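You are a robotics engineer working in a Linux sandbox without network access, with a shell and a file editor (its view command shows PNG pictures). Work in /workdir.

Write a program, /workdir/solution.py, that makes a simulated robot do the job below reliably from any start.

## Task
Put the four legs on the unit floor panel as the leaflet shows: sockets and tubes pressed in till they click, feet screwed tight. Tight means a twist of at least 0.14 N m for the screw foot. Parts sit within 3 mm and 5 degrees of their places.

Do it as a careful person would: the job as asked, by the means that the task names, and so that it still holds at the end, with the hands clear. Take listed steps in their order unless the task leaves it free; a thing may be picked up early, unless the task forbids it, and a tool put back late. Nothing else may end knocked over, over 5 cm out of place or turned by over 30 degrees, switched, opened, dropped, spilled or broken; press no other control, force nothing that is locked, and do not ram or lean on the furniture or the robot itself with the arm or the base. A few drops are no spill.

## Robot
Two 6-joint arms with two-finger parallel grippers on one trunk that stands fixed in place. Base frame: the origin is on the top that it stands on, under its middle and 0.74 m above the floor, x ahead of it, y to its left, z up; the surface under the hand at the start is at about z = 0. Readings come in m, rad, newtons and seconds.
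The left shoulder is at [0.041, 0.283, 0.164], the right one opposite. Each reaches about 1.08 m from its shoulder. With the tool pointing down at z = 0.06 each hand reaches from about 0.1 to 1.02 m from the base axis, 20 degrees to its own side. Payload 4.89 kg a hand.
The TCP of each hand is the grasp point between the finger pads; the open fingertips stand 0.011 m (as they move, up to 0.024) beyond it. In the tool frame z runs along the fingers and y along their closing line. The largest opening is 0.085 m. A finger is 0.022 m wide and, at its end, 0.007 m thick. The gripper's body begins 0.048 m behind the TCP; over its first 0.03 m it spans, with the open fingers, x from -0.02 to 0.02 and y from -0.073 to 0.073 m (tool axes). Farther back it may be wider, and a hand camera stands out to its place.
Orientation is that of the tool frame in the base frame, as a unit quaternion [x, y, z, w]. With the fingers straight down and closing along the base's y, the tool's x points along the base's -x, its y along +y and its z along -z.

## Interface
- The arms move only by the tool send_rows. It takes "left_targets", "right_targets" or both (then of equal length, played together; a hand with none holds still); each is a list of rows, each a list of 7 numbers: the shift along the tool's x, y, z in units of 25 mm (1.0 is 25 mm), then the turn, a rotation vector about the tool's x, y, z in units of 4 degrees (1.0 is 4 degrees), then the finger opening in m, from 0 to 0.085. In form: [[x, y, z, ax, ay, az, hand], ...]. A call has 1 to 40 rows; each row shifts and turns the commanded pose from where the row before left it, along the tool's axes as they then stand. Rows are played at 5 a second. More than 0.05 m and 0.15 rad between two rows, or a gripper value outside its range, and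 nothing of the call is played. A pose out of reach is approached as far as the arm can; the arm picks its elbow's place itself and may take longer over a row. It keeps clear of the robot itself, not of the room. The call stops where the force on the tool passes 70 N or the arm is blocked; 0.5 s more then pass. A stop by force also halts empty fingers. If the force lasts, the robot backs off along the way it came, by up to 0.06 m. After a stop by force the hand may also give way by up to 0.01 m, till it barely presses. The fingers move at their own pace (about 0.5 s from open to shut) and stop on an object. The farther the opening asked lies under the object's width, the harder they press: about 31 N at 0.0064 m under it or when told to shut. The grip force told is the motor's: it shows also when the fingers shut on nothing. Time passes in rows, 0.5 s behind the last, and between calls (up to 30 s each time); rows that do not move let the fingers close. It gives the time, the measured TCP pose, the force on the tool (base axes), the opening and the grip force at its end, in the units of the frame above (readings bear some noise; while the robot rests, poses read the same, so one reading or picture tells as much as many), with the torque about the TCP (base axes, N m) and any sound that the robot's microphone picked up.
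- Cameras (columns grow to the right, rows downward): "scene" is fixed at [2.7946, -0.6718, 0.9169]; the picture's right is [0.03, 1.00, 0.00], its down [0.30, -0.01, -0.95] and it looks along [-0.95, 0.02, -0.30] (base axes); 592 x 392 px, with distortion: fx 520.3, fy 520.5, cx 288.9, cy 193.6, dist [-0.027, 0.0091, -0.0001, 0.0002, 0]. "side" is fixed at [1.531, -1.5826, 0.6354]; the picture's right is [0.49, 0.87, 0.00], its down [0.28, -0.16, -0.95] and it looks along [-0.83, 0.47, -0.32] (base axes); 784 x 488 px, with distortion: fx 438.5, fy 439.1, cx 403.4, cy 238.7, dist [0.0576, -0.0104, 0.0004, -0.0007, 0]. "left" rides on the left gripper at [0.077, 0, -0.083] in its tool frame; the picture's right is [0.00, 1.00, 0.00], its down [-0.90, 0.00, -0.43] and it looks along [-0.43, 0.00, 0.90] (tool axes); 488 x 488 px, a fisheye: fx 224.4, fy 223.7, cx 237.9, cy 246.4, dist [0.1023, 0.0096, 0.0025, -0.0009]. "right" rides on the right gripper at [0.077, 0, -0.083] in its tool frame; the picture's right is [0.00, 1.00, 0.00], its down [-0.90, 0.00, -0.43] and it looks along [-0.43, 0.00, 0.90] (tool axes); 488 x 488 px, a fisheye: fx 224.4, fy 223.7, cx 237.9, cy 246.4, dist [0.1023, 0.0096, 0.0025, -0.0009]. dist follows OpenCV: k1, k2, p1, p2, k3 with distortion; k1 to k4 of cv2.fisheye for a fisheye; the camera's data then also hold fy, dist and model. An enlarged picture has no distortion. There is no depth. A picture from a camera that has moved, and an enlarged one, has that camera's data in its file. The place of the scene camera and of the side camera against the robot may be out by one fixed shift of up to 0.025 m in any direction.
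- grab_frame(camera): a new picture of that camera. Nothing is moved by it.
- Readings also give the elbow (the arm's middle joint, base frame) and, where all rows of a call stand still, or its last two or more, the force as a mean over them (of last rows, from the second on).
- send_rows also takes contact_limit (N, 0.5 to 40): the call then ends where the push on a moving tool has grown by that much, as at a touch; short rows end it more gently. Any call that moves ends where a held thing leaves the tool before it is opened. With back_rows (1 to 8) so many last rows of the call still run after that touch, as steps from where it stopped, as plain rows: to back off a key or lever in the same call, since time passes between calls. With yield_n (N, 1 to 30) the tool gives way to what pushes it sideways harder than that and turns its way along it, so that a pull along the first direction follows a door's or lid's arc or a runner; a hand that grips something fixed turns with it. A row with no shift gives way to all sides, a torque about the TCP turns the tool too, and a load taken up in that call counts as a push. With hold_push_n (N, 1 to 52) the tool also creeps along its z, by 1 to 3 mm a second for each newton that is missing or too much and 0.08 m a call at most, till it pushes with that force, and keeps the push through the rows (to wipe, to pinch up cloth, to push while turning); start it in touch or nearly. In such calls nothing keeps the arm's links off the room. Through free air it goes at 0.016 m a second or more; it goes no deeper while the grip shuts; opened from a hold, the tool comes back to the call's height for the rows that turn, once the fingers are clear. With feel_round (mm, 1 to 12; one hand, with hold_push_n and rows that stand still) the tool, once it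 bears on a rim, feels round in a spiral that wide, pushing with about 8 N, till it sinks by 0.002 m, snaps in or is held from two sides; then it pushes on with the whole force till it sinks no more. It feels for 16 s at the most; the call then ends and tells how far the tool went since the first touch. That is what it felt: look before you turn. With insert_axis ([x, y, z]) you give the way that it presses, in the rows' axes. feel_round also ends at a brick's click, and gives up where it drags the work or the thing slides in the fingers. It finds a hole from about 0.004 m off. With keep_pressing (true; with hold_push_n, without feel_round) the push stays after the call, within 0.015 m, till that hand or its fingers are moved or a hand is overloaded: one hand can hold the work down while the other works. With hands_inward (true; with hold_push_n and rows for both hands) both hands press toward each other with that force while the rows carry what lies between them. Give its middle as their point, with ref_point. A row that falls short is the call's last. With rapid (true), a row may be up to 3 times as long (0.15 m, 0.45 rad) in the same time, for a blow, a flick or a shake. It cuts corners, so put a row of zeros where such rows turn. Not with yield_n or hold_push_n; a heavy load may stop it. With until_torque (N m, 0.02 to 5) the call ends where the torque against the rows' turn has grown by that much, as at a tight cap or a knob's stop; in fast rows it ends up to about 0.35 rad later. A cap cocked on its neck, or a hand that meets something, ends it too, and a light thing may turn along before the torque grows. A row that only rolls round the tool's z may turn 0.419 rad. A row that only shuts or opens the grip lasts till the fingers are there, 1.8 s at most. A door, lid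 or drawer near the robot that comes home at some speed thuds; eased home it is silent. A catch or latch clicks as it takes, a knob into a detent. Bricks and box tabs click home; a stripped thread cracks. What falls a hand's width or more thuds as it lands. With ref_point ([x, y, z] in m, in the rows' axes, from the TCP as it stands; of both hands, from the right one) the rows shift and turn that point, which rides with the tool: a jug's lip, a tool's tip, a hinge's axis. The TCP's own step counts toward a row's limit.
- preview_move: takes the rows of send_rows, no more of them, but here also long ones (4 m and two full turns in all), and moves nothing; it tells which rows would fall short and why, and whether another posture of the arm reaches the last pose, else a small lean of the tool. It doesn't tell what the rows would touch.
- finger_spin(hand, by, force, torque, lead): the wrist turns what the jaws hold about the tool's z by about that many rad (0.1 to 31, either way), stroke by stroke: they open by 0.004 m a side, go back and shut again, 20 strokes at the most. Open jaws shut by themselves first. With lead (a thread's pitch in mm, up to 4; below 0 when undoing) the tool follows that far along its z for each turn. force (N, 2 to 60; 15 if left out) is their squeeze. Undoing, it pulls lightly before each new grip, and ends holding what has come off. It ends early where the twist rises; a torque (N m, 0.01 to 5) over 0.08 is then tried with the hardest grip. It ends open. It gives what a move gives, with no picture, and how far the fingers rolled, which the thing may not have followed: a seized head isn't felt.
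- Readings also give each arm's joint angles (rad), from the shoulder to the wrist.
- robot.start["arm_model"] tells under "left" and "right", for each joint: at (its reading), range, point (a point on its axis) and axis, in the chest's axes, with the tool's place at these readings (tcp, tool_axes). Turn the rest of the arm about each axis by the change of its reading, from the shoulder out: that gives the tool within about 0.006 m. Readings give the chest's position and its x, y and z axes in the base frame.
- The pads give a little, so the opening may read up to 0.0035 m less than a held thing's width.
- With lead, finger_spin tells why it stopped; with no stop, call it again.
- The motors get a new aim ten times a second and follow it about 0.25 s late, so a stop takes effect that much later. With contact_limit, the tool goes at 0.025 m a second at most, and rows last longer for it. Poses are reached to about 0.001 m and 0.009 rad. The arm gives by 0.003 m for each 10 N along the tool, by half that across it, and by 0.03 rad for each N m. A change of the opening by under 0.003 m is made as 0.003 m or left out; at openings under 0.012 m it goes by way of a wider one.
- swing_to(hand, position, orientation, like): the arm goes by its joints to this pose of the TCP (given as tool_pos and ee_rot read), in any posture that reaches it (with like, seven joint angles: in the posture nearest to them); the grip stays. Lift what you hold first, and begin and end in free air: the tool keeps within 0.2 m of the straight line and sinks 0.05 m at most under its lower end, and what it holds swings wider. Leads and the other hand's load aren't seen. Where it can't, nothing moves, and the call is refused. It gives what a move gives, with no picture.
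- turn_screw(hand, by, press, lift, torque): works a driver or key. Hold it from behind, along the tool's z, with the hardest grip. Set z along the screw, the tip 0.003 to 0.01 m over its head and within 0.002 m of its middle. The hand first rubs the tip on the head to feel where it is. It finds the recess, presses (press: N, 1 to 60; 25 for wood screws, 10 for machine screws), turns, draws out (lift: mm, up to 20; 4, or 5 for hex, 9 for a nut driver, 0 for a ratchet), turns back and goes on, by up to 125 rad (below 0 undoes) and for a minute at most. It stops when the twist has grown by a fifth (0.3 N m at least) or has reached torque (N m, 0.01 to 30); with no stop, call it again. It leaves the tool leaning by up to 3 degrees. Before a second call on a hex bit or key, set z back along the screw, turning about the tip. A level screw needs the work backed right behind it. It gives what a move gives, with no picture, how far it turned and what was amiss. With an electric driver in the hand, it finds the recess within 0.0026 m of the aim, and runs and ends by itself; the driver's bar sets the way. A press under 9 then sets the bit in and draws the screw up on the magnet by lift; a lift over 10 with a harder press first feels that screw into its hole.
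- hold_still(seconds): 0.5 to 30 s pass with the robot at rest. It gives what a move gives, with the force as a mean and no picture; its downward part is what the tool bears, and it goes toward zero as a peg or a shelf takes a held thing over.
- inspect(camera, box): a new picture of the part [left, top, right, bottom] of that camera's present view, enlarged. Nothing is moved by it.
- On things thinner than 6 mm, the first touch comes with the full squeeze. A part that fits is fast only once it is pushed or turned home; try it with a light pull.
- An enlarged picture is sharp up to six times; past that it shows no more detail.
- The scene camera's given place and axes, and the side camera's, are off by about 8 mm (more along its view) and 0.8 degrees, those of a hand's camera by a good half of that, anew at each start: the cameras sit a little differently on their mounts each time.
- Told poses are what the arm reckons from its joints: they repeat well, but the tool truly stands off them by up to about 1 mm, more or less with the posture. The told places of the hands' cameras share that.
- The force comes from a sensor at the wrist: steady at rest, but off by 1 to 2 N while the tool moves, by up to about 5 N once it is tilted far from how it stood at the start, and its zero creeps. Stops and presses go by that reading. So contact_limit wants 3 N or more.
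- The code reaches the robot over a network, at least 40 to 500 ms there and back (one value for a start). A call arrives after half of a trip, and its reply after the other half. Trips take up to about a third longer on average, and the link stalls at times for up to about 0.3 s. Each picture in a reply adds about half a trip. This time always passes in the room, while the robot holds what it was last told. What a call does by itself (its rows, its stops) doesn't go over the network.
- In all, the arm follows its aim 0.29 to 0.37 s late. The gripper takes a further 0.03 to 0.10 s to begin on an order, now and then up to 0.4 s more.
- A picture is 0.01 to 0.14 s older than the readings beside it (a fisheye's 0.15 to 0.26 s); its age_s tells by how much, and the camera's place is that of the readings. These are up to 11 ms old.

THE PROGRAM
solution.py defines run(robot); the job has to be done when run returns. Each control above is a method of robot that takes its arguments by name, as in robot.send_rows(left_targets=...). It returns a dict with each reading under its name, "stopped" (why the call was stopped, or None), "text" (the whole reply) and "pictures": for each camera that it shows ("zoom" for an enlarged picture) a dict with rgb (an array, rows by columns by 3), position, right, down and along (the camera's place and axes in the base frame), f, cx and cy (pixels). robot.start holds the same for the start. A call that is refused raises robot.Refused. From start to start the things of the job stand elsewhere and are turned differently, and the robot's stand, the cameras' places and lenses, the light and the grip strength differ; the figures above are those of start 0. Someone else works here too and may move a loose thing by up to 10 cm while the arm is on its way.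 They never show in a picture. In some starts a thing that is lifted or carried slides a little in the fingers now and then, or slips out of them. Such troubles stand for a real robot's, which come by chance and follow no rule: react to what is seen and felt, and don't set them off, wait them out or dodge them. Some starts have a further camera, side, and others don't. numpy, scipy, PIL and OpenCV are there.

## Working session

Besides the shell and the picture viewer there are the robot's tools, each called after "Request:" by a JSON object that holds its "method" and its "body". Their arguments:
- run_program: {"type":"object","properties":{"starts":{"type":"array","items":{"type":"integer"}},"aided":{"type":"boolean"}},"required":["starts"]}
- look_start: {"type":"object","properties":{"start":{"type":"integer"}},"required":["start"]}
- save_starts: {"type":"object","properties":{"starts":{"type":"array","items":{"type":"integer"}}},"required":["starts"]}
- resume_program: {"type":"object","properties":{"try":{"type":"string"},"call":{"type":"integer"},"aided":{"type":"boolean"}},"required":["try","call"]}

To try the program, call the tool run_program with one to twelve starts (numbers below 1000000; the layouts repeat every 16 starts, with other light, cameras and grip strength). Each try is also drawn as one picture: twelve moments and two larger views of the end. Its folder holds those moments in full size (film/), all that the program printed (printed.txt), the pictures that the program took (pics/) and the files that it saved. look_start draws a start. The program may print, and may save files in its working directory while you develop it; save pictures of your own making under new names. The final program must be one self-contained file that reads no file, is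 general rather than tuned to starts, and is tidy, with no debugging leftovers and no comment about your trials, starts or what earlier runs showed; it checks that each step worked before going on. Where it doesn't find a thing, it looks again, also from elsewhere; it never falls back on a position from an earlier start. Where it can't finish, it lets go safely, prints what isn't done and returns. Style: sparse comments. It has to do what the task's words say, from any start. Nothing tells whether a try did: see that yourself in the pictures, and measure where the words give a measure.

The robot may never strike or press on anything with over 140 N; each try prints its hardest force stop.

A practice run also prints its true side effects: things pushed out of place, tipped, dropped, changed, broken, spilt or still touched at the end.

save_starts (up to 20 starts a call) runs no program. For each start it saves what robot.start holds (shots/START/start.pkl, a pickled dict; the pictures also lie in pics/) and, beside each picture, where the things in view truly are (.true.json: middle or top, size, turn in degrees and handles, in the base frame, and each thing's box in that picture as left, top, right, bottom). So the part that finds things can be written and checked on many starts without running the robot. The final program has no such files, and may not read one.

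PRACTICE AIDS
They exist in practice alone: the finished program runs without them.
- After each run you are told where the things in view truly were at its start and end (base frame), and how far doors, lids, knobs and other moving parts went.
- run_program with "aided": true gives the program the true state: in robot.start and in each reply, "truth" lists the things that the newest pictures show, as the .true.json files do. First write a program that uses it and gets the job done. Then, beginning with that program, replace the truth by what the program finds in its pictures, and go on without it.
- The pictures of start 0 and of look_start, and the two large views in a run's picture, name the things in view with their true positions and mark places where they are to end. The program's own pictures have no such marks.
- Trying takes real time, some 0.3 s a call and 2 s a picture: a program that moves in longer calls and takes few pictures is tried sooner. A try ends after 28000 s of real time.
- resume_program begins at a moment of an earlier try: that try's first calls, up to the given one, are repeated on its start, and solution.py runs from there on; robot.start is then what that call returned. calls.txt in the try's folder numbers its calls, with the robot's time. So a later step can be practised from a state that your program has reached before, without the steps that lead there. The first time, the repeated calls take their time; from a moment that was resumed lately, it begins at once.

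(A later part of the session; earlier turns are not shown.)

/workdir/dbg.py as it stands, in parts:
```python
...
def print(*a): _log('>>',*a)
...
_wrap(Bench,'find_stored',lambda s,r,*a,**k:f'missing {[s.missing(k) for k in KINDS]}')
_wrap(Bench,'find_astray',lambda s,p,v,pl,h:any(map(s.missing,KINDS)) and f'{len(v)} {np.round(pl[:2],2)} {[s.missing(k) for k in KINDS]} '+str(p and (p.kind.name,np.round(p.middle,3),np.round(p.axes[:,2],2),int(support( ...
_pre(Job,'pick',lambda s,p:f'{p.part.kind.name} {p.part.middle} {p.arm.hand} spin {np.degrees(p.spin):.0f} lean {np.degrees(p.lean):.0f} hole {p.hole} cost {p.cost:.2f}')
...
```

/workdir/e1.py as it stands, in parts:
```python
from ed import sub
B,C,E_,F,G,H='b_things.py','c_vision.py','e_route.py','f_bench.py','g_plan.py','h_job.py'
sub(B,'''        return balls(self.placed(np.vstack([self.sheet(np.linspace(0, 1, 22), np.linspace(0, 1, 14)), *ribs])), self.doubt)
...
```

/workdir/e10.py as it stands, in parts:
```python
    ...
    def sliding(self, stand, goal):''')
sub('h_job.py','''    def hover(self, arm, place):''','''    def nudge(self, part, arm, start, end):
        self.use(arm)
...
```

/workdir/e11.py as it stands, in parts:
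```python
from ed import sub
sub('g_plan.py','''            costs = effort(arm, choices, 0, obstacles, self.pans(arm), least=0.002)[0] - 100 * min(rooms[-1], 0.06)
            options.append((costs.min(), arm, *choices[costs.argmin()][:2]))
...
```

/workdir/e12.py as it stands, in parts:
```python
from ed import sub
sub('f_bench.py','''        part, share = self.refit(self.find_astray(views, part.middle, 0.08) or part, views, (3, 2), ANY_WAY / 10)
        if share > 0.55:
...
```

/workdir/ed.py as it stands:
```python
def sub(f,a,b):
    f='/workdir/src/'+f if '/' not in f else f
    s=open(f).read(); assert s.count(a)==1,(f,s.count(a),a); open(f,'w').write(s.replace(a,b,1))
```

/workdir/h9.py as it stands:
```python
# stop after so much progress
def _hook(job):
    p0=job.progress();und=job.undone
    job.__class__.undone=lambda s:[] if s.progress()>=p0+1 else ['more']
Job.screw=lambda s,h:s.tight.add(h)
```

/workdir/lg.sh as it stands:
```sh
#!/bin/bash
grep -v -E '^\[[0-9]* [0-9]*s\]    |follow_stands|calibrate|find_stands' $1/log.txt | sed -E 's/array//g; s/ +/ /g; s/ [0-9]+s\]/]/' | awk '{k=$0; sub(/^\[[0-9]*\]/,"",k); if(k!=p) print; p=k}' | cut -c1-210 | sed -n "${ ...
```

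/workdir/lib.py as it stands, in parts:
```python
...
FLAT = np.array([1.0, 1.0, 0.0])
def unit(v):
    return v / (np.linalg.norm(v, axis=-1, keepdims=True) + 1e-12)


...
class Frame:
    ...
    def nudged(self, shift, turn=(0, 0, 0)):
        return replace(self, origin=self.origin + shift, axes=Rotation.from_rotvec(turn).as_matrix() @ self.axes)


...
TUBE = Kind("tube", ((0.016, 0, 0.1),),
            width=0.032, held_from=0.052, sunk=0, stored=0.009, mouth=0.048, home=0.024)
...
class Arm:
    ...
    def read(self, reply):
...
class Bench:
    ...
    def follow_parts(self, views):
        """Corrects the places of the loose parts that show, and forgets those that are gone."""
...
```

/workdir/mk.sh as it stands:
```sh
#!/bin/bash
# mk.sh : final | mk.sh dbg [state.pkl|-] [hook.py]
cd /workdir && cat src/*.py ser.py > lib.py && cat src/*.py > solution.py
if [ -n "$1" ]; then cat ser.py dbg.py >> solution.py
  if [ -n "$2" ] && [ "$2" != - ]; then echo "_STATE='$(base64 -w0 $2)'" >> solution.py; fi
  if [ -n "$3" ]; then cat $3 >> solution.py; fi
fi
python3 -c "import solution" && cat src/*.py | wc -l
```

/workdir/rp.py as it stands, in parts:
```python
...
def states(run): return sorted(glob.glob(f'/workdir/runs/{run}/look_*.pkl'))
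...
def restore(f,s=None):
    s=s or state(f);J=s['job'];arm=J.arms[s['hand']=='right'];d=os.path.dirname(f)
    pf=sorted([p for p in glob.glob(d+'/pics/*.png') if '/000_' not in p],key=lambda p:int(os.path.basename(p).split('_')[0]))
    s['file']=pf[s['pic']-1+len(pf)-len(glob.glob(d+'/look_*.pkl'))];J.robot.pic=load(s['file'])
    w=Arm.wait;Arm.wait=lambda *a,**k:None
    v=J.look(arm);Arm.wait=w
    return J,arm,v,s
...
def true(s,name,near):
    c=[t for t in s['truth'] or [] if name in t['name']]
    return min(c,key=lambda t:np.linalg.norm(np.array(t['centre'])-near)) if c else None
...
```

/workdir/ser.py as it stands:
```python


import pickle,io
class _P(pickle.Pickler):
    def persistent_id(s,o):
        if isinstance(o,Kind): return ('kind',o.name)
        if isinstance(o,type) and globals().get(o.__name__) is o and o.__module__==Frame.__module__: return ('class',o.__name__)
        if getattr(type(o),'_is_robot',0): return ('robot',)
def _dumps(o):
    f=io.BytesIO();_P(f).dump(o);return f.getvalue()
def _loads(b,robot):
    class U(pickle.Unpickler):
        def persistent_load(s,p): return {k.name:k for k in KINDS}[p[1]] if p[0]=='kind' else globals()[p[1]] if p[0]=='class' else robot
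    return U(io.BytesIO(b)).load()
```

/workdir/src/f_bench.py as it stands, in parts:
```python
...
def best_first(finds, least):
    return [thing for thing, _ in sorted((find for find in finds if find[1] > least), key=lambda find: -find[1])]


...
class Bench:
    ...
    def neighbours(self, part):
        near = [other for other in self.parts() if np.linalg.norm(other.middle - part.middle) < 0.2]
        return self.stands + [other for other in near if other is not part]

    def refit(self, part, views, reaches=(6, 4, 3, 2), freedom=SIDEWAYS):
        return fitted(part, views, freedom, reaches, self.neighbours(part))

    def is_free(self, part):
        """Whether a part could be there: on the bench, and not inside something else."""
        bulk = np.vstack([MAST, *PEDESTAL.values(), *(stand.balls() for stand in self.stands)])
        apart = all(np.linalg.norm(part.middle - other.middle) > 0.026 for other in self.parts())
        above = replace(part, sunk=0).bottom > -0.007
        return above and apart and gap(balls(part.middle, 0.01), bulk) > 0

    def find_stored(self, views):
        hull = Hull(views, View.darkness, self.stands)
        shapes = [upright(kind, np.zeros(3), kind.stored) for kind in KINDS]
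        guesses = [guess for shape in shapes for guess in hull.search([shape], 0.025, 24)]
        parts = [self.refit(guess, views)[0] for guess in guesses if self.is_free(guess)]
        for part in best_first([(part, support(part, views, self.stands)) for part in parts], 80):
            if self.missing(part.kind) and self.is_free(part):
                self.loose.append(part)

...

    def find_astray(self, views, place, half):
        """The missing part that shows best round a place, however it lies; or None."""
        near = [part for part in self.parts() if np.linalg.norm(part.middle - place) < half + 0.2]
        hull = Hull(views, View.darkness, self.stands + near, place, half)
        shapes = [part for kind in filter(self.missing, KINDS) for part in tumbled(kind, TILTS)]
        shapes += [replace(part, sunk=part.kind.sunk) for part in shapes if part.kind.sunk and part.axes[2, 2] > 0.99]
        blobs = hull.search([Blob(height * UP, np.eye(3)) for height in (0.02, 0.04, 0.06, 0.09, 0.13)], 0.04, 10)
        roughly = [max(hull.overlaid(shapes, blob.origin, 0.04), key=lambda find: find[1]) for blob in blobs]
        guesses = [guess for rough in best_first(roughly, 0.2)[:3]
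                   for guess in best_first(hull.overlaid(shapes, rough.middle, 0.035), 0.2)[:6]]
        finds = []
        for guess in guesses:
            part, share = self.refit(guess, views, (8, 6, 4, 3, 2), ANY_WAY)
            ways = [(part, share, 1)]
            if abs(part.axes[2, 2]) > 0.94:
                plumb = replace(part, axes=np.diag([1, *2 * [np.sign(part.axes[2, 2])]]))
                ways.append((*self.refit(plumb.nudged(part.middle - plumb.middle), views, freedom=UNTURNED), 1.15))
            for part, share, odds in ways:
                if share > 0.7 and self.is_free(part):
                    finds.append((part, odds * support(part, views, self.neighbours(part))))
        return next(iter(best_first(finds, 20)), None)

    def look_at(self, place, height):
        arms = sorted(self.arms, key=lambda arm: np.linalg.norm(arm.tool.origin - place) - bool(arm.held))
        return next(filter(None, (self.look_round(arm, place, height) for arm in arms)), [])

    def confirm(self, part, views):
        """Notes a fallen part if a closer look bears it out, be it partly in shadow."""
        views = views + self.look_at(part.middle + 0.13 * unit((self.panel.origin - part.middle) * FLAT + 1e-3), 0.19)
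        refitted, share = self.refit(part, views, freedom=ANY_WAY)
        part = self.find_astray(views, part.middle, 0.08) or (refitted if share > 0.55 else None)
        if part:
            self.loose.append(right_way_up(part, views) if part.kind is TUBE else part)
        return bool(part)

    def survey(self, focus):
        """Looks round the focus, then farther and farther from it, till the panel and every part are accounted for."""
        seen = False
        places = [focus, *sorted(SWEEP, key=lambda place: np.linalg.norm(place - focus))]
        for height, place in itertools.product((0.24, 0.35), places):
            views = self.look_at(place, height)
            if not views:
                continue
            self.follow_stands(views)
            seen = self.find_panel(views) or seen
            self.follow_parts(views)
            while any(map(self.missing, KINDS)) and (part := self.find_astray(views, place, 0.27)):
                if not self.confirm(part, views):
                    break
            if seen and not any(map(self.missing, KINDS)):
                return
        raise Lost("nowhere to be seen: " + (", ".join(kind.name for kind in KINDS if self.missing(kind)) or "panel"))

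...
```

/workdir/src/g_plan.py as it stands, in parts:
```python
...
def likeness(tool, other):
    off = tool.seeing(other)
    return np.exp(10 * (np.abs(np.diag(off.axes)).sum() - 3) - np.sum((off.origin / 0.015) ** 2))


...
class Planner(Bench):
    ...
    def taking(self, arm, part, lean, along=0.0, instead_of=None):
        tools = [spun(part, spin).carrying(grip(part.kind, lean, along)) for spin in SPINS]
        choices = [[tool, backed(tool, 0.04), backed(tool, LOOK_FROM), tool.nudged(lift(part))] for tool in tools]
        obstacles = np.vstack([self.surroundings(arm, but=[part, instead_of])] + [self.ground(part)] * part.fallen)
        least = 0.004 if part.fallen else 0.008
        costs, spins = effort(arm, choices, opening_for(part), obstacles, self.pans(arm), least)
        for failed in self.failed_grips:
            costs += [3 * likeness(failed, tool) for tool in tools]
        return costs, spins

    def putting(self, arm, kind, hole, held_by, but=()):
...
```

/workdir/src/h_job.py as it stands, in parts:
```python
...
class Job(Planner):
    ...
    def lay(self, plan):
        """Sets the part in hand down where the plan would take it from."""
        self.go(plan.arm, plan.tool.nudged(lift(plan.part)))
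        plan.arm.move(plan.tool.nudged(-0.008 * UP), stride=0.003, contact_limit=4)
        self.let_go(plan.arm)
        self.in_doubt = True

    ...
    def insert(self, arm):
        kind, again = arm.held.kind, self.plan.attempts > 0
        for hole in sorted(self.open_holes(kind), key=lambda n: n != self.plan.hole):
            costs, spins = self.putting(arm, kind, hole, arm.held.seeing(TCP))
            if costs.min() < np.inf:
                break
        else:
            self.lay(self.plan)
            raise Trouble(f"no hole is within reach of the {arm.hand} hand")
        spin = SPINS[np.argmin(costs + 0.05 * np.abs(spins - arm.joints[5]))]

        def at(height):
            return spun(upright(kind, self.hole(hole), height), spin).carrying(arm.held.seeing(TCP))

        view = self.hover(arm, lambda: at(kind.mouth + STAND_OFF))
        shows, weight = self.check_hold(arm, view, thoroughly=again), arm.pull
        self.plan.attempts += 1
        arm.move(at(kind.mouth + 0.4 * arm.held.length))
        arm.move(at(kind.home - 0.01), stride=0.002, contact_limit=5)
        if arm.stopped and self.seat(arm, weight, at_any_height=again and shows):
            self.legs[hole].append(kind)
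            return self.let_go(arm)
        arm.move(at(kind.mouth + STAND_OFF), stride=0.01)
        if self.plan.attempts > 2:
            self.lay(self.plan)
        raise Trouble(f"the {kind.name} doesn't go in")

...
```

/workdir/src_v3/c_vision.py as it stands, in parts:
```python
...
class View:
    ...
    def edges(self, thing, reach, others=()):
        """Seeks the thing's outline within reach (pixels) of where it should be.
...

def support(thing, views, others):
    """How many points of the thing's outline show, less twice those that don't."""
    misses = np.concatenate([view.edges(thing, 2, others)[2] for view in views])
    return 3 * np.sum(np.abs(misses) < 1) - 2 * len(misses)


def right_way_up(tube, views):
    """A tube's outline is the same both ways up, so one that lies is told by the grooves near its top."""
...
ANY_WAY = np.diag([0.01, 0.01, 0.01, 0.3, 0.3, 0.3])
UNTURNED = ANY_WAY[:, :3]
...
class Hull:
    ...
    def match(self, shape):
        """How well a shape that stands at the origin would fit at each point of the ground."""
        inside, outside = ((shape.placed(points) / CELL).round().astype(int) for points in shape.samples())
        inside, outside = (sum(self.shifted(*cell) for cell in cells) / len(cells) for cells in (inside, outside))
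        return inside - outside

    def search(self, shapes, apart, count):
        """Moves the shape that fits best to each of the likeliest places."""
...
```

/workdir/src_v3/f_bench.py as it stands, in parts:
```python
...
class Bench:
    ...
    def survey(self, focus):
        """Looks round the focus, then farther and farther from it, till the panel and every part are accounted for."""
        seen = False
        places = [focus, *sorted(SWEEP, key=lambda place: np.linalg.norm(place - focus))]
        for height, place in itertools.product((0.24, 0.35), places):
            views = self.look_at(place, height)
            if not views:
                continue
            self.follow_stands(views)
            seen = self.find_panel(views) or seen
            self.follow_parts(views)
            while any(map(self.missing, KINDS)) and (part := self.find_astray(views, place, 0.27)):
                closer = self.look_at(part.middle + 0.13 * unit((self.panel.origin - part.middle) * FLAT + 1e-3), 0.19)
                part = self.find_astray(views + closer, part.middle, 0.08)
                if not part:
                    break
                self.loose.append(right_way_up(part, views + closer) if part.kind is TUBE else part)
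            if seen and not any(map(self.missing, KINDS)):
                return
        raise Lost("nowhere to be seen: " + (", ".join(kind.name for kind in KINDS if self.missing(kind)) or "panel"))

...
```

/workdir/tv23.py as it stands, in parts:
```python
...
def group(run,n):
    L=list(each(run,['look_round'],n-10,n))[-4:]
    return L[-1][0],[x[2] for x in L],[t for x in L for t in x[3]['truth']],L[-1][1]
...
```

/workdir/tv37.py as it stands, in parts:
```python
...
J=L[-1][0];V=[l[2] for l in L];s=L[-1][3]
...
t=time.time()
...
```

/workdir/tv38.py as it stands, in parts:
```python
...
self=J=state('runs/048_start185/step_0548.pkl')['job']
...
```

```bash
cd /workdir && cat > e13.py <<'E'
from ed import sub
sub('c_vision.py','''def support(thing, views, others):
    """How many points of the thing's outline show, less twice those that don't."""
    misses = np.concatenate([view.edges(thing, 2, others)[2] for view in views])
    return 3 * np.sum(np.abs(misses) < 1) - 2 * len(misses)
''','''def support(thing, views, others, due=0.67):
    """How many points of the thing's outline show beyond the share that is due."""
    misses = np.concatenate([view.edges(thing, 2, others)[2] for view in views])
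    return np.sum(np.abs(misses) < 1) - due * len(misses)
''')
sub('f_bench.py',"for part in parts], 80):","for part in parts], 25):")
sub('f_bench.py','''    def find_astray(self, views, place, half):
        """The missing part that shows best round a place, however it lies; or None."""
''','''    def find_astray(self, views, place, half, sighted=None):
        """The missing part that shows best round a place, or None; one already sighted may be partly in shadow."""
''')
sub('f_bench.py','''        finds = []
        for guess in guesses:
            part, share = self.refit(guess, views, (8, 6, 4, 3, 2), ANY_WAY)
            ways = [(part, share, 1)]
            if abs(part.axes[2, 2]) > 0.94:
                plumb = replace(part, axes=np.diag([1, *2 * [np.sign(part.axes[2, 2])]]))
                ways.append((*self.refit(plumb.nudged(part.middle - plumb.middle), views, freedom=UNTURNED), 1.15))
            for part, share, odds in ways:
                if share > 0.7 and self.is_free(part):
                    finds.append((part, odds * support(part, views, self.neighbours(part))))
        return next(iter(best_first(finds, 20)), None)
''','''        ways, due = [], 0.55 if sighted else 0.67
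        for guess in filter(None, [sighted, *guesses]):
            part = self.refit(guess, views, (8, 6, 4, 3, 2), ANY_WAY)[0]
            ways.append((part, 1))
            if abs(part.axes[2, 2]) > 0.94:
                plumb = replace(part, axes=np.diag([1, *2 * [np.sign(part.axes[2, 2])]]))
                ways.append((self.refit(plumb.nudged(part.middle - plumb.middle), views, freedom=UNTURNED)[0], 1.12))
        finds = [(part, odds * support(part, views, self.neighbours(part), due))
                 for part, odds in ways if self.is_free(part)]
        return next(iter(best_first(finds, 7)), None)
''')
s=open('src/f_bench.py').read()
a=s.index('    def confirm(');b=s.index('    def survey(')
open('src/f_bench.py','w').write(s[:a]+s[b:])
sub('f_bench.py','''                if not self.confirm(part, views):
                    break
''','''                closer = self.look_at(part.middle + 0.13 * unit((self.panel.origin - part.middle) * FLAT + 1e-3), 0.19)
                part = self.find_astray(views + closer, part.middle, 0.08, sighted=part)
                if not part:
                    break
                self.loose.append(right_way_up(part, views + closer) if part.kind is TUBE else part)
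''')
sub('g_plan.py','''        for failed in self.failed_grips:
            costs += [3 * likeness(failed, tool) for tool in tools]
        return costs, spins
''','''        failures = np.array([sum(likeness(failed, tool) for failed in self.failed_grips) for tool in tools])
        return np.where(failures < 1.5, costs + 3 * failures, np.inf), spins
''')
sub('h_job.py','''        if self.plan.attempts > 2:
            self.lay(self.plan)
''','''        if self.plan.attempts > 2 or self.plan.part.fallen:
            self.failed_grips.append(self.plan.tool)
            self.lay(self.plan)
''')
E
python3 e13.py; sed -i "s/lambda s,p,v,pl,h:any/lambda s,p,v,pl,h,**k:any/" dbg.py; ./mk.sh dbg; cat > tv40.py <<'E'
# replay all second looks with the new find_astray
from rp import *
import sys,time
for d in sys.argv[1:]:
    run=os.path.basename(d)
    L=[l for l in open(f'/workdir/runs/{run}/log.txt') if 'find_astray' in l]
    for a,b in zip(L,L[1:]):
        if not('find_astray 4' in a and 'None' not in a and 'find_astray 8' in b): continue
        n1,n2=(int(re.match(r'\[(\d+)',x).group(1)) for x in (a,b))
        place=np.array([*map(float,re.search(r'find_astray 4 \[([^\]]*)\]',a).group(1).split()),0])
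        fs=[f for f in states(run) if int(f[-8:-4])<=n2][-8:]
        R_=[restore(f) for f in fs];J=R_[-1][0];V=[r[2] for r in R_]
        p=J.find_astray(V[:4],place,0.27)
        if p is None: builtins.print(run,n1,'FIRST NONE');continue
        q=J.find_astray(V,p.middle,0.08,sighted=p)
        if q is None: builtins.print(run,n1,'SECOND NONE');continue
        c=[t for r in R_ if (t:=true(r[3],q.kind.name,q.middle))];t=min(c,key=lambda t:np.linalg.norm(q.middle-t['centre']))
        tilt=np.degrees(np.arccos(q.axes[2,2]));dt=min(abs(tilt-t['tilt']),abs(180-tilt-t['tilt']) if q.kind is TUBE else 999)
        e=np.linalg.norm(q.middle-t['centre'])*1000
        builtins.print(run,n2,q.kind.name,'err',round(e,1),'tilt',t['tilt'],'off',round(dt,1),'BAD' if e>3.5 or dt>5 else '',flush=True)
E
(python3 tv40.py runs/053_* runs/050_* runs/051_* > v/a.txt 2>&1 &  python3 tv40.py runs/052_* runs/049_* runs/046_* > v/b.txt 2>&1; wait) ; cat v/a.txt v/b.txt
```

```text
1674
Still running in the background as job /tmp/bash_jobs.1000/6adbb766aaf4 (pid 12661).
```

```bash
cd /workdir; cat v/a.txt v/b.txt | wc -l; cat v/a.txt v/b.txt | grep -E 'BAD|NONE|Error'; cat v/a.txt v/b.txt | awk '{print $5}' | sort -n | awk '{a[NR]=$1} END{print a[int(NR/2)], a[int(NR*0.9)], a[NR]}'; grep 194 v/a.txt
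```

```text
73
1.2 1.9 3.0
053_start194 237 tube err 1.4 tilt 104 off 1.0 
053_start194 277 tube err 0.7 tilt 90 off 0.7 
053_start194 341 foot err 0.6 tilt 129 off 4.1 
053_start194 406 foot err 1.1 tilt 0 off 0.0 
053_start194 464 foot err 1.0 tilt 0 off 0.0 
053_start194 502 foot err 0.5 tilt 129 off 3.4 
053_start194 539 foot err 1.9 tilt 63 off 0.4 
053_start194 603 foot err 1.3 tilt 49 off 0.1 
053_start194 654 foot err 1.2 tilt 78 off 1.9 
```

```bash
cd /workdir && cat > tv41.py <<'E'
from rp import *
import sys,time
for d in sys.argv[1:]:
    run=os.path.basename(d)
    for a in open(f'/workdir/runs/{run}/log.txt'):
        if not('find_astray 4' in a and 'None' in a): continue
        n1=int(re.match(r'\[(\d+)',a).group(1))
        place=np.array([*map(float,re.search(r'find_astray 4 \[([^\]]*)\]',a).group(1).split()),0])
        fs=[f for f in states(run) if int(f[-8:-4])<=n1][-4:]
        R_=[restore(f) for f in fs];J=R_[-1][0];V=[r[2] for r in R_]
        J.follow_parts(V)
        q=J.find_astray(V,place,0.27)
        if q is None: builtins.print(run,n1,'none',flush=True);continue
        c=[t for r in R_ if (t:=true(r[3],q.kind.name,q.middle))];t=min(c,key=lambda t:np.linalg.norm(q.middle-t['centre']))
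        builtins.print(run,n1,q.kind.name,q.middle,'err',round(np.linalg.norm(q.middle-t['centre'])*1000,1),flush=True)
E
(python3 tv41.py runs/052_* runs/053_* > v/a.txt 2>&1 &  python3 tv41.py runs/048_* runs/045_* runs/046_* > v/b.txt 2>&1; wait) ; cat v/a.txt v/b.txt | grep -c none; cat v/a.txt v/b.txt | grep -v none;  ls runs/053_start188/step_* | tr '\n' ' ' | sed 's#runs/053_start##g'; ./mk.sh dbg runs/053_start188/step_0261.pkl h9.py
```

```text
94
048_start176 328 foot [-0.006  0.286  0.024] err 1.6
048_start176 353 foot [-0.005  0.286  0.024] err 1.3
048_start176 520 foot [-0.003  0.285  0.026] err 2.5
048_start176 533 foot [-0.004  0.286  0.024] err 1.3
048_start177 594 tube [0.502 0.135 0.018] err 3.1
048_start180 357 foot [0.474 0.003 0.041] err 1.9
048_start191 125 socket [ 0.718 -0.016  0.032] err 1.6
188/step_0000.pkl 188/step_0075.pkl 188/step_0090.pkl 188/step_0105.pkl 188/step_0120.pkl 188/step_0136.pkl 188/step_0145.pkl 188/step_0172.pkl 188/step_0183.pkl 188/step_0209.pkl 188/step_0224.pkl 188/step_0234.pkl 188/step_0261.pkl 188/step_0266.pkl 188/step_0280.pkl 188/step_0285.pkl 188/step_0299.pkl 188/step_0304.pkl 188/step_0318.pkl 188/step_0323.pkl 188/step_0337.pkl 188/step_0342.pkl 188/step_0356.pkl 188/step_0361.pkl 188/step_0375.pkl 188/step_0380.pkl 188/step_0394.pkl 188/step_0399.pkl 188/step_0413.pkl 1674
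```

Request:
{"method": "resume_program", "body": {"try": "053_start188", "call": 261, "aided": true}}

```text
start 188: the program ran to its end; ended at 845 s after 95 calls; force stops 0; side effects: none; picture: runs/054_start188/film.png
truly, at the start (base frame, m): unit floor panel middle [0.507, -0.05, 0.009], turned 137.0 degrees; leg socket middle [0.695, -0.338, 0.032], turned 132.0 degrees; leg tube middle [0.836, -0.211, 0.059], turned 132.0 degrees; screw foot middle [0.284, 0.081, 0.037], turned 136.0 degrees; leg socket middle [0.628, -0.264, 0.032], turned 132.0 degrees; leg tube middle [0.416, 0.218, 0.059], turned 136.0 degrees; screw foot middle [0.212, 0.151, 0.037], turned 136.0 degrees; leg socket middle [0.764, -0.276, 0.032], turned 132.0 degrees; leg tube middle [0.77, -0.137, 0.059], turned 132.0 degrees; screw foot middle [0.348, 0.148, 0.037], turned 136.0 degrees; leg socket middle [0.697, -0.202, 0.032], turned 132.0 degrees; leg tube middle [0.344, 0.287, 0.059], turned 136.0 degrees; screw foot middle [0.276, 0.217, 0.037], turned 136.0 degrees; unit floor leaflet middle [0.263, -0.3, 0.133], turned 140.0 degrees; unit floor parts board middle [0.318, 0.188, 0.023], turned 136.0 degrees
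truly, at the end (base frame, m): unit floor panel middle [0.507, -0.05, 0.009], turned 137.0 degrees; leg socket middle [0.508, -0.182, 0.027], turned 133.0 degrees; leg tube middle [0.836, -0.211, 0.059], turned 132.0 degrees; screw foot middle [0.284, 0.079, 0.037], turned 136.0 degrees; leg socket middle [0.376, -0.059, 0.027], turned 132.0 degrees; leg tube middle [0.376, -0.059, 0.074], turned 107.0 degrees; screw foot middle [0.212, 0.149, 0.037], turned 136.0 degrees; leg socket middle [0.637, -0.042, 0.027], turned 149.0 degrees; leg tube middle [0.77, -0.137, 0.059], turned 132.0 degrees; screw foot middle [0.348, 0.145, 0.037], turned 136.0 degrees; leg socket middle [0.505, 0.08, 0.027], turned 147.0 degrees; leg tube middle [0.505, 0.08, 0.074], turned -18.0 degrees; screw foot middle [0.277, 0.215, 0.037], turned 136.0 degrees
[268 626s] >> the fingers met something on their way to the tube
[287 667s] >> the fingers met something on their way to the tube
[356 845s] >> done
[356 845s] end
```

```bash
cd /workdir && ./mk.sh dbg - h10.py
```

```text
1674
```

Request:
{"method": "run_program", "body": {"starts": [195,197,198,199,200,201,202,205], "aided": true}}

```text
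start 195: the program ran to its end; ended at 1004 s after 457 calls; force stops 0; side effects: none; picture: runs/055_start195/film.png
truly, at the start (base frame, m): unit floor panel middle [0.512, -0.099, 0.009], turned 137.0 degrees; leg socket middle [0.735, -0.37, 0.032], turned 137.0 degrees; leg tube middle [0.866, -0.231, 0.059], turned 137.0 degrees; screw foot middle [0.293, 0.06, 0.037], turned 135.0 degrees; leg socket middle [0.663, -0.301, 0.032], turned 137.0 degrees; leg tube middle [0.428, 0.194, 0.059], turned 135.0 degrees; screw foot middle [0.223, 0.131, 0.037], turned 135.0 degrees; leg socket middle [0.799, -0.303, 0.032], turned 137.0 degrees; leg tube middle [0.793, -0.163, 0.059], turned 137.0 degrees; screw foot middle [0.359, 0.125, 0.037], turned 135.0 degrees; leg socket middle [0.726, -0.234, 0.032], turned 137.0 degrees; leg tube middle [0.357, 0.265, 0.059], turned 135.0 degrees; screw foot middle [0.288, 0.196, 0.037], turned 135.0 degrees; unit floor leaflet middle [0.301, -0.331, 0.133], turned 120.0 degrees; unit floor parts board middle [0.768, -0.263, 0.013], turned 137.0 degrees; unit floor parts board middle [0.329, 0.166, 0.023], turned 135.0 degrees
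truly, at the end (base frame, m): unit floor panel middle [0.513, -0.098, 0.009], turned 137.0 degrees; leg socket middle [0.514, -0.23, 0.027], turned 142.0 degrees; leg tube middle [0.643, -0.09, 0.074], turned 167.0 degrees; screw foot middle [0.643, -0.09, 0.128], turned -169.0 degrees; leg socket middle [0.382, -0.107, 0.027], turned 168.0 degrees; leg tube middle [0.511, 0.032, 0.074], turned 120.0 degrees; screw foot middle [0.382, -0.107, 0.128], turned -53.0 degrees; leg socket middle [0.643, -0.09, 0.027], turned 152.0 degrees; leg tube middle [0.514, -0.23, 0.074], turned 122.0 degrees; screw foot middle [0.511, 0.032, 0.128], turned 148.0 degrees; leg socket middle [0.511, 0.032, 0.027], turned 168.0 degrees; leg tube middle [0.382, -0.107, 0.074], turned 91.0 degrees; screw foot middle [0.514, -0.23, 0.128], turned -120.0 degrees
truly, parts that move: brown spares box tuck flap turns from 90 (shut) to 0 (open) degrees: -0 at the start, -0 to -0 on the way, -0 at the end
[117 240s] >> the socket has left
[260 553s] >> the foot has left
[311 673s] >> the foot has left
[361 786s] >> the foot has left
[412 900s] >> the foot has left
[457 1004s] >> done
[457 1004s] end

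start 197: the program ran to its end; ended at 1810 s after 670 calls; force stops 0; side effects: none; picture: runs/055_start197/film.png
truly, at the start (base frame, m): unit floor panel middle [0.508, -0.095, 0.009], turned 140.0 degrees; leg socket middle [0.732, -0.378, 0.032], turned 135.0 degrees; leg tube middle [0.867, -0.244, 0.059], turned 135.0 degrees; screw foot middle [0.293, 0.06, 0.037], turned 135.0 degrees; leg socket middle [0.662, -0.307, 0.032], turned 135.0 degrees; leg tube middle [0.428, 0.194, 0.059], turned 135.0 degrees; screw foot middle [0.223, 0.131, 0.037], turned 135.0 degrees; leg socket middle [0.797, -0.313, 0.032], turned 135.0 degrees; leg tube middle [0.796, -0.173, 0.059], turned 135.0 degrees; screw foot middle [0.359, 0.125, 0.037], turned 135.0 degrees; leg socket middle [0.727, -0.242, 0.032], turned 135.0 degrees; leg tube middle [0.357, 0.265, 0.059], turned 135.0 degrees; screw foot middle [0.288, 0.196, 0.037], turned 135.0 degrees; unit floor parts board middle [0.768, -0.272, 0.013], turned 135.0 degrees; unit floor leaflet middle [0.306, -0.366, 0.133], turned 121.0 degrees; unit floor parts board middle [0.329, 0.166, 0.023], turned 135.0 degrees
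truly, at the end (base frame, m): unit floor panel middle [0.508, -0.095, 0.009], turned 140.0 degrees; leg socket middle [0.514, -0.227, 0.027], turned 63.0 degrees; leg tube middle [0.637, -0.082, 0.074], turned 165.0 degrees; screw foot middle [0.5, 0.035, 0.128], turned 157.0 degrees; leg socket middle [0.377, -0.11, 0.027], turned 135.0 degrees; leg tube middle [0.5, 0.035, 0.074], turned 118.0 degrees; screw foot middle [0.637, -0.082, 0.128], turned -117.0 degrees; leg socket middle [0.637, -0.082, 0.027], turned 150.0 degrees; leg tube middle [0.514, -0.227, 0.074], turned 124.0 degrees; screw foot middle [0.377, -0.11, 0.128], turned 109.0 degrees; leg socket middle [0.5, 0.035, 0.027], turned 135.0 degrees; leg tube middle [0.377, -0.11, 0.074], turned 1.0 degrees; screw foot middle [0.514, -0.227, 0.128], turned 53.0 degrees
truly, parts that move: brown spares box left lid wing turns from 90 (shut) to 0 (open) degrees: 0 at the start, 0 to 0 on the way, 0 at the end; brown spares box tuck flap turns from 90 (shut) to 0 (open) degrees: -0 at the start, -0 to -0 on the way, -0 at the end
[129 325s] >> the socket has left
[181 471s] >> the tube has left
[212 562s] >> the fingers met something on their way to the tube
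[231 604s] >> the fingers met something on their way to the tube
[250 657s] >> the fingers met something on their way to the tube
[381 1012s] >> the foot has left
[487 1309s] >> the foot has left
[537 1442s] >> the foot has left
[627 1688s] >> the foot has left
[670 1809s] >> done
[670 1809s] end

start 198: the program ran to its end; ended at 1282 s after 527 calls; force stops 0; side effects: none; picture: runs/055_start198/film.png
truly, at the start (base frame, m): unit floor panel middle [0.518, -0.094, 0.009], turned 136.0 degrees; leg socket middle [0.738, -0.381, 0.032], turned 132.0 degrees; leg tube middle [0.879, -0.253, 0.059], turned 132.0 degrees; screw foot middle [0.316, 0.05, 0.037], turned 139.0 degrees; leg socket middle [0.671, -0.307, 0.032], turned 132.0 degrees; leg tube middle [0.442, 0.193, 0.059], turned 139.0 degrees; screw foot middle [0.241, 0.116, 0.037], turned 139.0 degrees; leg socket middle [0.806, -0.319, 0.032], turned 132.0 degrees; leg tube middle [0.812, -0.179, 0.059], turned 132.0 degrees; screw foot middle [0.377, 0.119, 0.037], turned 139.0 degrees; leg socket middle [0.739, -0.245, 0.032], turned 132.0 degrees; leg tube middle [0.366, 0.259, 0.059], turned 139.0 degrees; screw foot middle [0.302, 0.185, 0.037], turned 139.0 degrees; unit floor leaflet middle [0.295, -0.324, 0.133], turned 124.0 degrees; unit floor parts board middle [0.779, -0.277, 0.013], turned 132.0 degrees; unit floor parts board middle [0.345, 0.158, 0.023], turned 139.0 degrees
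truly, at the end (base frame, m): unit floor panel middle [0.52, -0.093, 0.009], turned 136.0 degrees; leg socket middle [0.518, -0.225, 0.027], turned 42.0 degrees; leg tube middle [0.65, -0.089, 0.074], turned 164.0 degrees; screw foot middle [0.518, -0.224, 0.128], turned -151.0 degrees; leg socket middle [0.389, -0.099, 0.027], turned 134.0 degrees; leg tube middle [0.522, 0.037, 0.074], turned 123.0 degrees; screw foot middle [0.389, -0.099, 0.128], turned 123.0 degrees; leg socket middle [0.65, -0.089, 0.027], turned 148.0 degrees; leg tube middle [0.518, -0.225, 0.074], turned 121.0 degrees; screw foot middle [0.522, 0.037, 0.128], turned 89.0 degrees; leg socket middle [0.522, 0.037, 0.027], turned 147.0 degrees; leg tube middle [0.389, -0.099, 0.074], turned 96.0 degrees; screw foot middle [0.65, -0.089, 0.128], turned 100.0 degrees
truly, parts that move: brown spares box left lid wing turns from 90 (shut) to 0 (open) degrees: 0 at the start, 0 to 0 on the way, 0 at the end
[180 413s] >> the tube has left
[250 579s] >> the foot has left
[326 771s] >> the foot has left
[395 937s] >> the foot has left
[527 1282s] >> done
[527 1282s] end

start 199: the program ran to its end; ended at 1134 s after 517 calls; force stops 0; side effects: none; picture: runs/055_start199/film.png
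truly, at the start (base frame, m): unit floor panel middle [0.559, -0.057, 0.009], turned 139.0 degrees; leg socket middle [0.733, -0.37, 0.032], turned 138.0 degrees; leg tube middle [0.861, -0.229, 0.059], turned 138.0 degrees; screw foot middle [0.293, 0.06, 0.037], turned 135.0 degrees; leg socket middle [0.659, -0.302, 0.032], turned 138.0 degrees; leg tube middle [0.428, 0.194, 0.059], turned 135.0 degrees; screw foot middle [0.223, 0.131, 0.037], turned 135.0 degrees; leg socket middle [0.795, -0.302, 0.032], turned 138.0 degrees; leg tube middle [0.787, -0.162, 0.059], turned 138.0 degrees; screw foot middle [0.359, 0.125, 0.037], turned 135.0 degrees; leg socket middle [0.721, -0.234, 0.032], turned 138.0 degrees; leg tube middle [0.357, 0.265, 0.059], turned 135.0 degrees; screw foot middle [0.288, 0.196, 0.037], turned 135.0 degrees; unit floor parts board middle [0.763, -0.262, 0.013], turned 138.0 degrees; unit floor leaflet middle [0.289, -0.32, 0.133], turned 126.0 degrees; unit floor parts board middle [0.329, 0.166, 0.023], turned 135.0 degrees
truly, at the end (base frame, m): unit floor panel middle [0.557, -0.055, 0.009], turned 139.0 degrees; leg socket middle [0.562, -0.186, 0.027], turned 137.0 degrees; leg tube middle [0.687, -0.043, 0.074], turned 167.0 degrees; screw foot middle [0.562, -0.186, 0.128], turned 124.0 degrees; leg socket middle [0.426, -0.068, 0.027], turned 137.0 degrees; leg tube middle [0.426, -0.068, 0.074], turned 95.0 degrees; screw foot middle [0.426, -0.068, 0.128], turned -95.0 degrees; leg socket middle [0.687, -0.043, 0.027], turned 152.0 degrees; leg tube middle [0.562, -0.186, 0.074], turned 176.0 degrees; screw foot middle [0.551, 0.075, 0.128], turned 136.0 degrees; leg socket middle [0.551, 0.075, 0.027], turned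 153.0 degrees; leg tube middle [0.551, 0.075, 0.074], turned 72.0 degrees; screw foot middle [0.687, -0.043, 0.128], turned 120.0 degrees
truly, parts that move: brown spares box left lid wing turns from 90 (shut) to 0 (open) degrees: 0 at the start, 0 to 0 on the way, 0 at the end; brown spares box tuck flap turns from 90 (shut) to 0 (open) degrees: -0 at the start, -0 to -0 on the way, -0 at the end
[147 291s] >> the tube has left
[200 421s] >> the tube has left
[254 546s] >> the tube has left
[325 701s] >> the foot has left
[375 814s] >> the foot has left
[427 930s] >> the foot has left
[474 1032s] >> the foot has left the left hand
[517 1134s] >> done
[517 1134s] end

start 200: the program ran to its end; ended at 1142 s after 487 calls; force stops 0; side effects: none; picture: runs/055_start200/film.png
truly, at the start (base frame, m): unit floor panel middle [0.543, -0.056, 0.009], turned 134.0 degrees; leg socket middle [0.742, -0.381, 0.032], turned 138.0 degrees; leg tube middle [0.87, -0.24, 0.059], turned 138.0 degrees; screw foot middle [0.31, 0.046, 0.037], turned 133.0 degrees; leg socket middle [0.668, -0.314, 0.032], turned 138.0 degrees; leg tube middle [0.448, 0.176, 0.059], turned 133.0 degrees; screw foot middle [0.242, 0.118, 0.037], turned 133.0 degrees; leg socket middle [0.804, -0.313, 0.032], turned 138.0 degrees; leg tube middle [0.795, -0.173, 0.059], turned 138.0 degrees; screw foot middle [0.377, 0.109, 0.037], turned 133.0 degrees; leg socket middle [0.73, -0.246, 0.032], turned 138.0 degrees; leg tube middle [0.379, 0.249, 0.059], turned 133.0 degrees; screw foot middle [0.308, 0.181, 0.037], turned 133.0 degrees; unit floor leaflet middle [0.254, -0.283, 0.133], turned 140.0 degrees; unit floor parts board middle [0.348, 0.151, 0.023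], turned 133.0 degrees
truly, at the end (base frame, m): unit floor panel middle [0.544, -0.059, 0.009], turned 134.0 degrees; leg socket middle [0.538, -0.19, 0.027], turned 48.0 degrees; leg tube middle [0.538, -0.19, 0.074], turned 26.0 degrees; screw foot middle [0.538, -0.19, 0.128], turned 118.0 degrees; leg socket middle [0.413, -0.061, 0.027], turned 137.0 degrees; leg tube middle [0.413, -0.061, 0.074], turned 83.0 degrees; screw foot middle [0.413, -0.061, 0.128], turned 133.0 degrees; leg socket middle [0.674, -0.057, 0.027], turned 153.0 degrees; leg tube middle [0.674, -0.057, 0.074], turned 138.0 degrees; screw foot middle [0.674, -0.057, 0.128], turned 119.0 degrees; leg socket middle [0.549, 0.071, 0.027], turned 154.0 degrees; leg tube middle [0.549, 0.071, 0.074], turned -2.0 degrees; screw foot middle [0.549, 0.071, 0.128], turned 133.0 degrees
truly, parts that move: brown spares box left lid wing turns from 90 (shut) to 0 (open) degrees: 0 at the start, 0 to 0 on the way, 0 at the end
[148 330s] >> the tube has left
[220 504s] >> the tube doesn't go in
[273 642s] >> the tube has left
[346 812s] >> the tube has left
[443 1030s] >> the foot has left
[487 1142s] >> done
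[487 1142s] end

start 201: the program ran to its end; ended at 1086 s after 467 calls; force stops 0; side effects: none; picture: runs/055_start201/film.png
truly, at the start (base frame, m): unit floor panel middle [0.521, 0.14, 0.009], turned 140.0 degrees; leg socket middle [0.743, -0.184, 0.032], turned 129.0 degrees; leg tube middle [0.89, -0.064, 0.059], turned 129.0 degrees; screw foot middle [0.289, 0.279, 0.037], turned 131.0 degrees; leg socket middle [0.679, -0.107, 0.032], turned 129.0 degrees; leg tube middle [0.432, 0.404, 0.059], turned 131.0 degrees; screw foot middle [0.223, 0.355, 0.037], turned 131.0 degrees; leg socket middle [0.814, -0.126, 0.032], turned 129.0 degrees; leg tube middle [0.826, 0.014, 0.059], turned 129.0 degrees; screw foot middle [0.358, 0.34, 0.037], turned 131.0 degrees; leg socket middle [0.75, -0.049, 0.032], turned 129.0 degrees; leg tube middle [0.366, 0.48, 0.059], turned 131.0 degrees; screw foot middle [0.292, 0.415, 0.037], turned 131.0 degrees; unit floor leaflet middle [0.29, -0.118, 0.133], turned 152.0 degrees
truly, at the end (base frame, m): unit floor panel middle [0.521, 0.14, 0.009], turned 140.0 degrees; leg socket middle [0.528, 0.008, 0.027], turned 144.0 degrees; leg tube middle [0.528, 0.008, 0.074], turned 144.0 degrees; screw foot middle [0.528, 0.008, 0.128], turned 127.0 degrees; leg socket middle [0.391, 0.124, 0.027], turned 129.0 degrees; leg tube middle [0.391, 0.124, 0.074], turned 86.0 degrees; screw foot middle [0.391, 0.124, 0.128], turned -18.0 degrees; leg socket middle [0.651, 0.154, 0.027], turned 144.0 degrees; leg tube middle [0.651, 0.154, 0.074], turned 129.0 degrees; screw foot middle [0.513, 0.27, 0.128], turned 37.0 degrees; leg socket middle [0.513, 0.27, 0.027], turned 144.0 degrees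; leg tube middle [0.513, 0.27, 0.074], turned 86.0 degrees; screw foot middle [0.651, 0.154, 0.128], turned -157.0 degrees
truly, parts that move: brown spares box left inner wall turns from 90 (shut) to 0 (open) degrees: 0 at the start, 0 to 0 on the way, 0 at the end; brown spares box tuck flap turns from 90 (shut) to 0 (open) degrees: -0 at the start, -0 to -0 on the way, -0 at the end; brown spares box left lid wing turns from 90 (shut) to 0 (open) degrees: 0 at the start, 0 to 0 on the way, 0 at the end
[215 472s] >> the foot has left
[319 724s] >> the foot has left
[373 862s] >> the foot has left
[422 978s] >> the foot has left
[467 1086s] >> done
[467 1086s] end

start 202: the program ran to its end; ended at 2836 s after 1094 calls; force stops 0; side effects: uf foot0 on the floor; picture: runs/055_start202/film.png
truly, at the start (base frame, m): unit floor panel middle [0.56, 0.16, 0.009], turned 135.0 degrees; leg socket middle [0.734, -0.158, 0.032], turned 135.0 degrees; leg tube middle [0.869, -0.025, 0.059], turned 135.0 degrees; screw foot middle [0.293, 0.272, 0.037], turned 135.0 degrees; leg socket middle [0.663, -0.087, 0.032], turned 135.0 degrees; leg tube middle [0.428, 0.407, 0.059], turned 135.0 degrees; screw foot middle [0.223, 0.343, 0.037], turned 135.0 degrees; leg socket middle [0.799, -0.094, 0.032], turned 135.0 degrees; leg tube middle [0.799, 0.046, 0.059], turned 135.0 degrees; screw foot middle [0.359, 0.337, 0.037], turned 135.0 degrees; leg socket middle [0.729, -0.022, 0.032], turned 135.0 degrees; leg tube middle [0.357, 0.477, 0.059], turned 135.0 degrees; screw foot middle [0.288, 0.408, 0.037], turned 135.0 degrees
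truly, at the end (base frame, m): unit floor panel middle [0.558, 0.162, 0.009], turned 134.0 degrees; leg socket middle [0.552, 0.031, 0.027], turned 149.0 degrees; leg tube middle [0.688, 0.163, 0.074], turned -31.0 degrees; screw foot middle [1.565, 0.66, -0.721], turned 113.0 degrees; leg socket middle [0.426, 0.16, 0.027], turned 11.0 degrees; leg tube middle [0.562, 0.292, 0.074], turned 119.0 degrees; screw foot middle [0.426, 0.16, 0.128], turned 104.0 degrees; leg socket middle [0.688, 0.163, 0.027], turned 149.0 degrees; leg tube middle [0.552, 0.031, 0.074], turned 115.0 degrees; screw foot middle [0.688, 0.163, 0.128], turned 47.0 degrees; leg socket middle [0.562, 0.292, 0.027], turned 168.0 degrees; leg tube middle [0.426, 0.16, 0.074], turned 64.0 degrees; screw foot middle [0.562, 0.292, 0.128], turned 87.0 degrees
truly, parts that move: brown spares box left lid wing turns from 90 (shut) to 0 (open) degrees: 0 at the start, 0 to 0 on the way, 0 at the end; brown spares box tuck flap turns from 90 (shut) to 0 (open) degrees: -0 at the start, -0 to -0 on the way, -0 at the end
[84 191s] >> the socket has left
[133 319s] >> the socket has left the left hand
[241 648s] >> the fingers met something on their way to the socket
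[261 694s] >> the fingers met something on their way to the socket
[413 1065s] >> the tube has left
[464 1194s] >> the tube has left
[497 1282s] >> the fingers met something on their way to the tube
[516 1323s] >> the fingers met something on their way to the tube
[626 1592s] >> the foot has left
[718 1843s] >> the foot has left
[1092 2823s] >> nowhere to be seen: foot
[1094 2836s] >> ['legs without their foot: 1', 'feet not tight: 1']
[1094 2836s] end

start 205: the program ran to its end; ended at 1574 s after 633 calls; force stops 0; side effects: none; picture: runs/055_start205/film.png
truly, at the start (base frame, m): unit floor panel middle [0.513, 0.179, 0.009], turned 134.0 degrees; leg socket middle [0.728, -0.082, 0.032], turned 138.0 degrees; leg tube middle [0.856, 0.058, 0.059], turned 138.0 degrees; screw foot middle [0.305, 0.331, 0.037], turned 134.0 degrees; leg socket middle [0.654, -0.015, 0.032], turned 138.0 degrees; leg tube middle [0.441, 0.464, 0.059], turned 134.0 degrees; screw foot middle [0.236, 0.403, 0.037], turned 134.0 degrees; leg socket middle [0.79, -0.014, 0.032], turned 138.0 degrees; leg tube middle [0.782, 0.126, 0.059], turned 138.0 degrees; screw foot middle [0.371, 0.395, 0.037], turned 134.0 degrees; leg socket middle [0.716, 0.053, 0.032], turned 138.0 degrees; leg tube middle [0.372, 0.535, 0.059], turned 134.0 degrees; screw foot middle [0.301, 0.467, 0.037], turned 134.0 degrees; unit floor parts board middle [0.342, 0.437, 0.023], turned 134.0 degrees
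truly, at the end (base frame, m): unit floor panel middle [0.512, 0.178, 0.009], turned 134.0 degrees; leg socket middle [0.505, 0.047, 0.027], turned 152.0 degrees; leg tube middle [0.505, 0.047, 0.074], turned 19.0 degrees; screw foot middle [0.505, 0.047, 0.128], turned -177.0 degrees; leg socket middle [0.381, 0.177, 0.027], turned 160.0 degrees; leg tube middle [0.381, 0.177, 0.074], turned 113.0 degrees; screw foot middle [0.381, 0.177, 0.128], turned 162.0 degrees; leg socket middle [0.643, 0.178, 0.027], turned 152.0 degrees; leg tube middle [0.643, 0.178, 0.074], turned 137.0 degrees; screw foot middle [0.643, 0.178, 0.128], turned 105.0 degrees; leg socket middle [0.518, 0.308, 0.027], turned 155.0 degrees; leg tube middle [0.518, 0.308, 0.074], turned -25.0 degrees; screw foot middle [0.518, 0.308, 0.128], turned 104.0 degrees
truly, parts that move: brown spares box left lid wing turns from 90 (shut) to 0 (open) degrees: 0 at the start, 0 to 0 on the way, 0 at the end; brown spares box tuck flap turns from 90 (shut) to 0 (open) degrees: -0 at the start, -0 to -0 on the way, -0 at the end
[136 301s] >> the socket has left
[211 489s] >> the tube has left
[301 726s] >> the tube has left
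[353 859s] >> the tube has left
[445 1092s] >> the foot has left
[498 1222s] >> the foot has left
[548 1348s] >> the foot has left
[633 1574s] >> done
[633 1574s] end
```

```bash
cd /workdir; grep -h DROP runs/055_*/log.txt | wc -l; grep -c nudge runs/055_*/log.txt | tr '\n' ' '; echo; awk -F'[][ ]' '$2>=705 && $2<=735' runs/055_start202/log.txt | grep -v follow_stands | sed -E 's/array//g; s/ +/ /g' | cut -c1-170; for s in 197 198 202; do ./lg.sh runs/055_start$s 1 300 | grep -A3 -B2 nudge; done | cut -c1-170; grep -h 'find_astray 8' runs/055_*/log.txt | grep -c None
```

```text
41
runs/055_start195/log.txt:0 runs/055_start197/log.txt:0 runs/055_start198/log.txt:0 runs/055_start199/log.txt:0 runs/055_start200/log.txt:0 runs/055_start201/log.txt:0 runs/055_start202/log.txt:0 runs/055_start205/log.txt:0 
[705 1812s] r hold=8 p=[0.6842 0.1625 0.1684] F=[ 2. -0.8 1.4] Tz=0.01 w=0.054 
[707 1815s] pick foot [0.2954 0.2716 0.037 ] left spin 0 lean -15 hole 3 cost 0.83
[717 1842s] >> DROP foot [0.4079 0.1646 0.2179]
[718 1843s] l p=[0.4102 0.1643 0.2503] F=[-0.4 -0.4 0.5] Tz=0.02 w=0.0743 ['heard: thud']
[718 1843s] >> the foot has left
[719 1845s] l p=[0.4102 0.1643 0.2502] F=[-0.5 -0.4 0.8] Tz=0.02 w=0.0851 ['heard: thud, thud']
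[719 1845s] survey [0.4102 0.1643 0. ]
[731 1867s] find_astray 4 [0.41 0.16] [0, 0, 1] None
0
```

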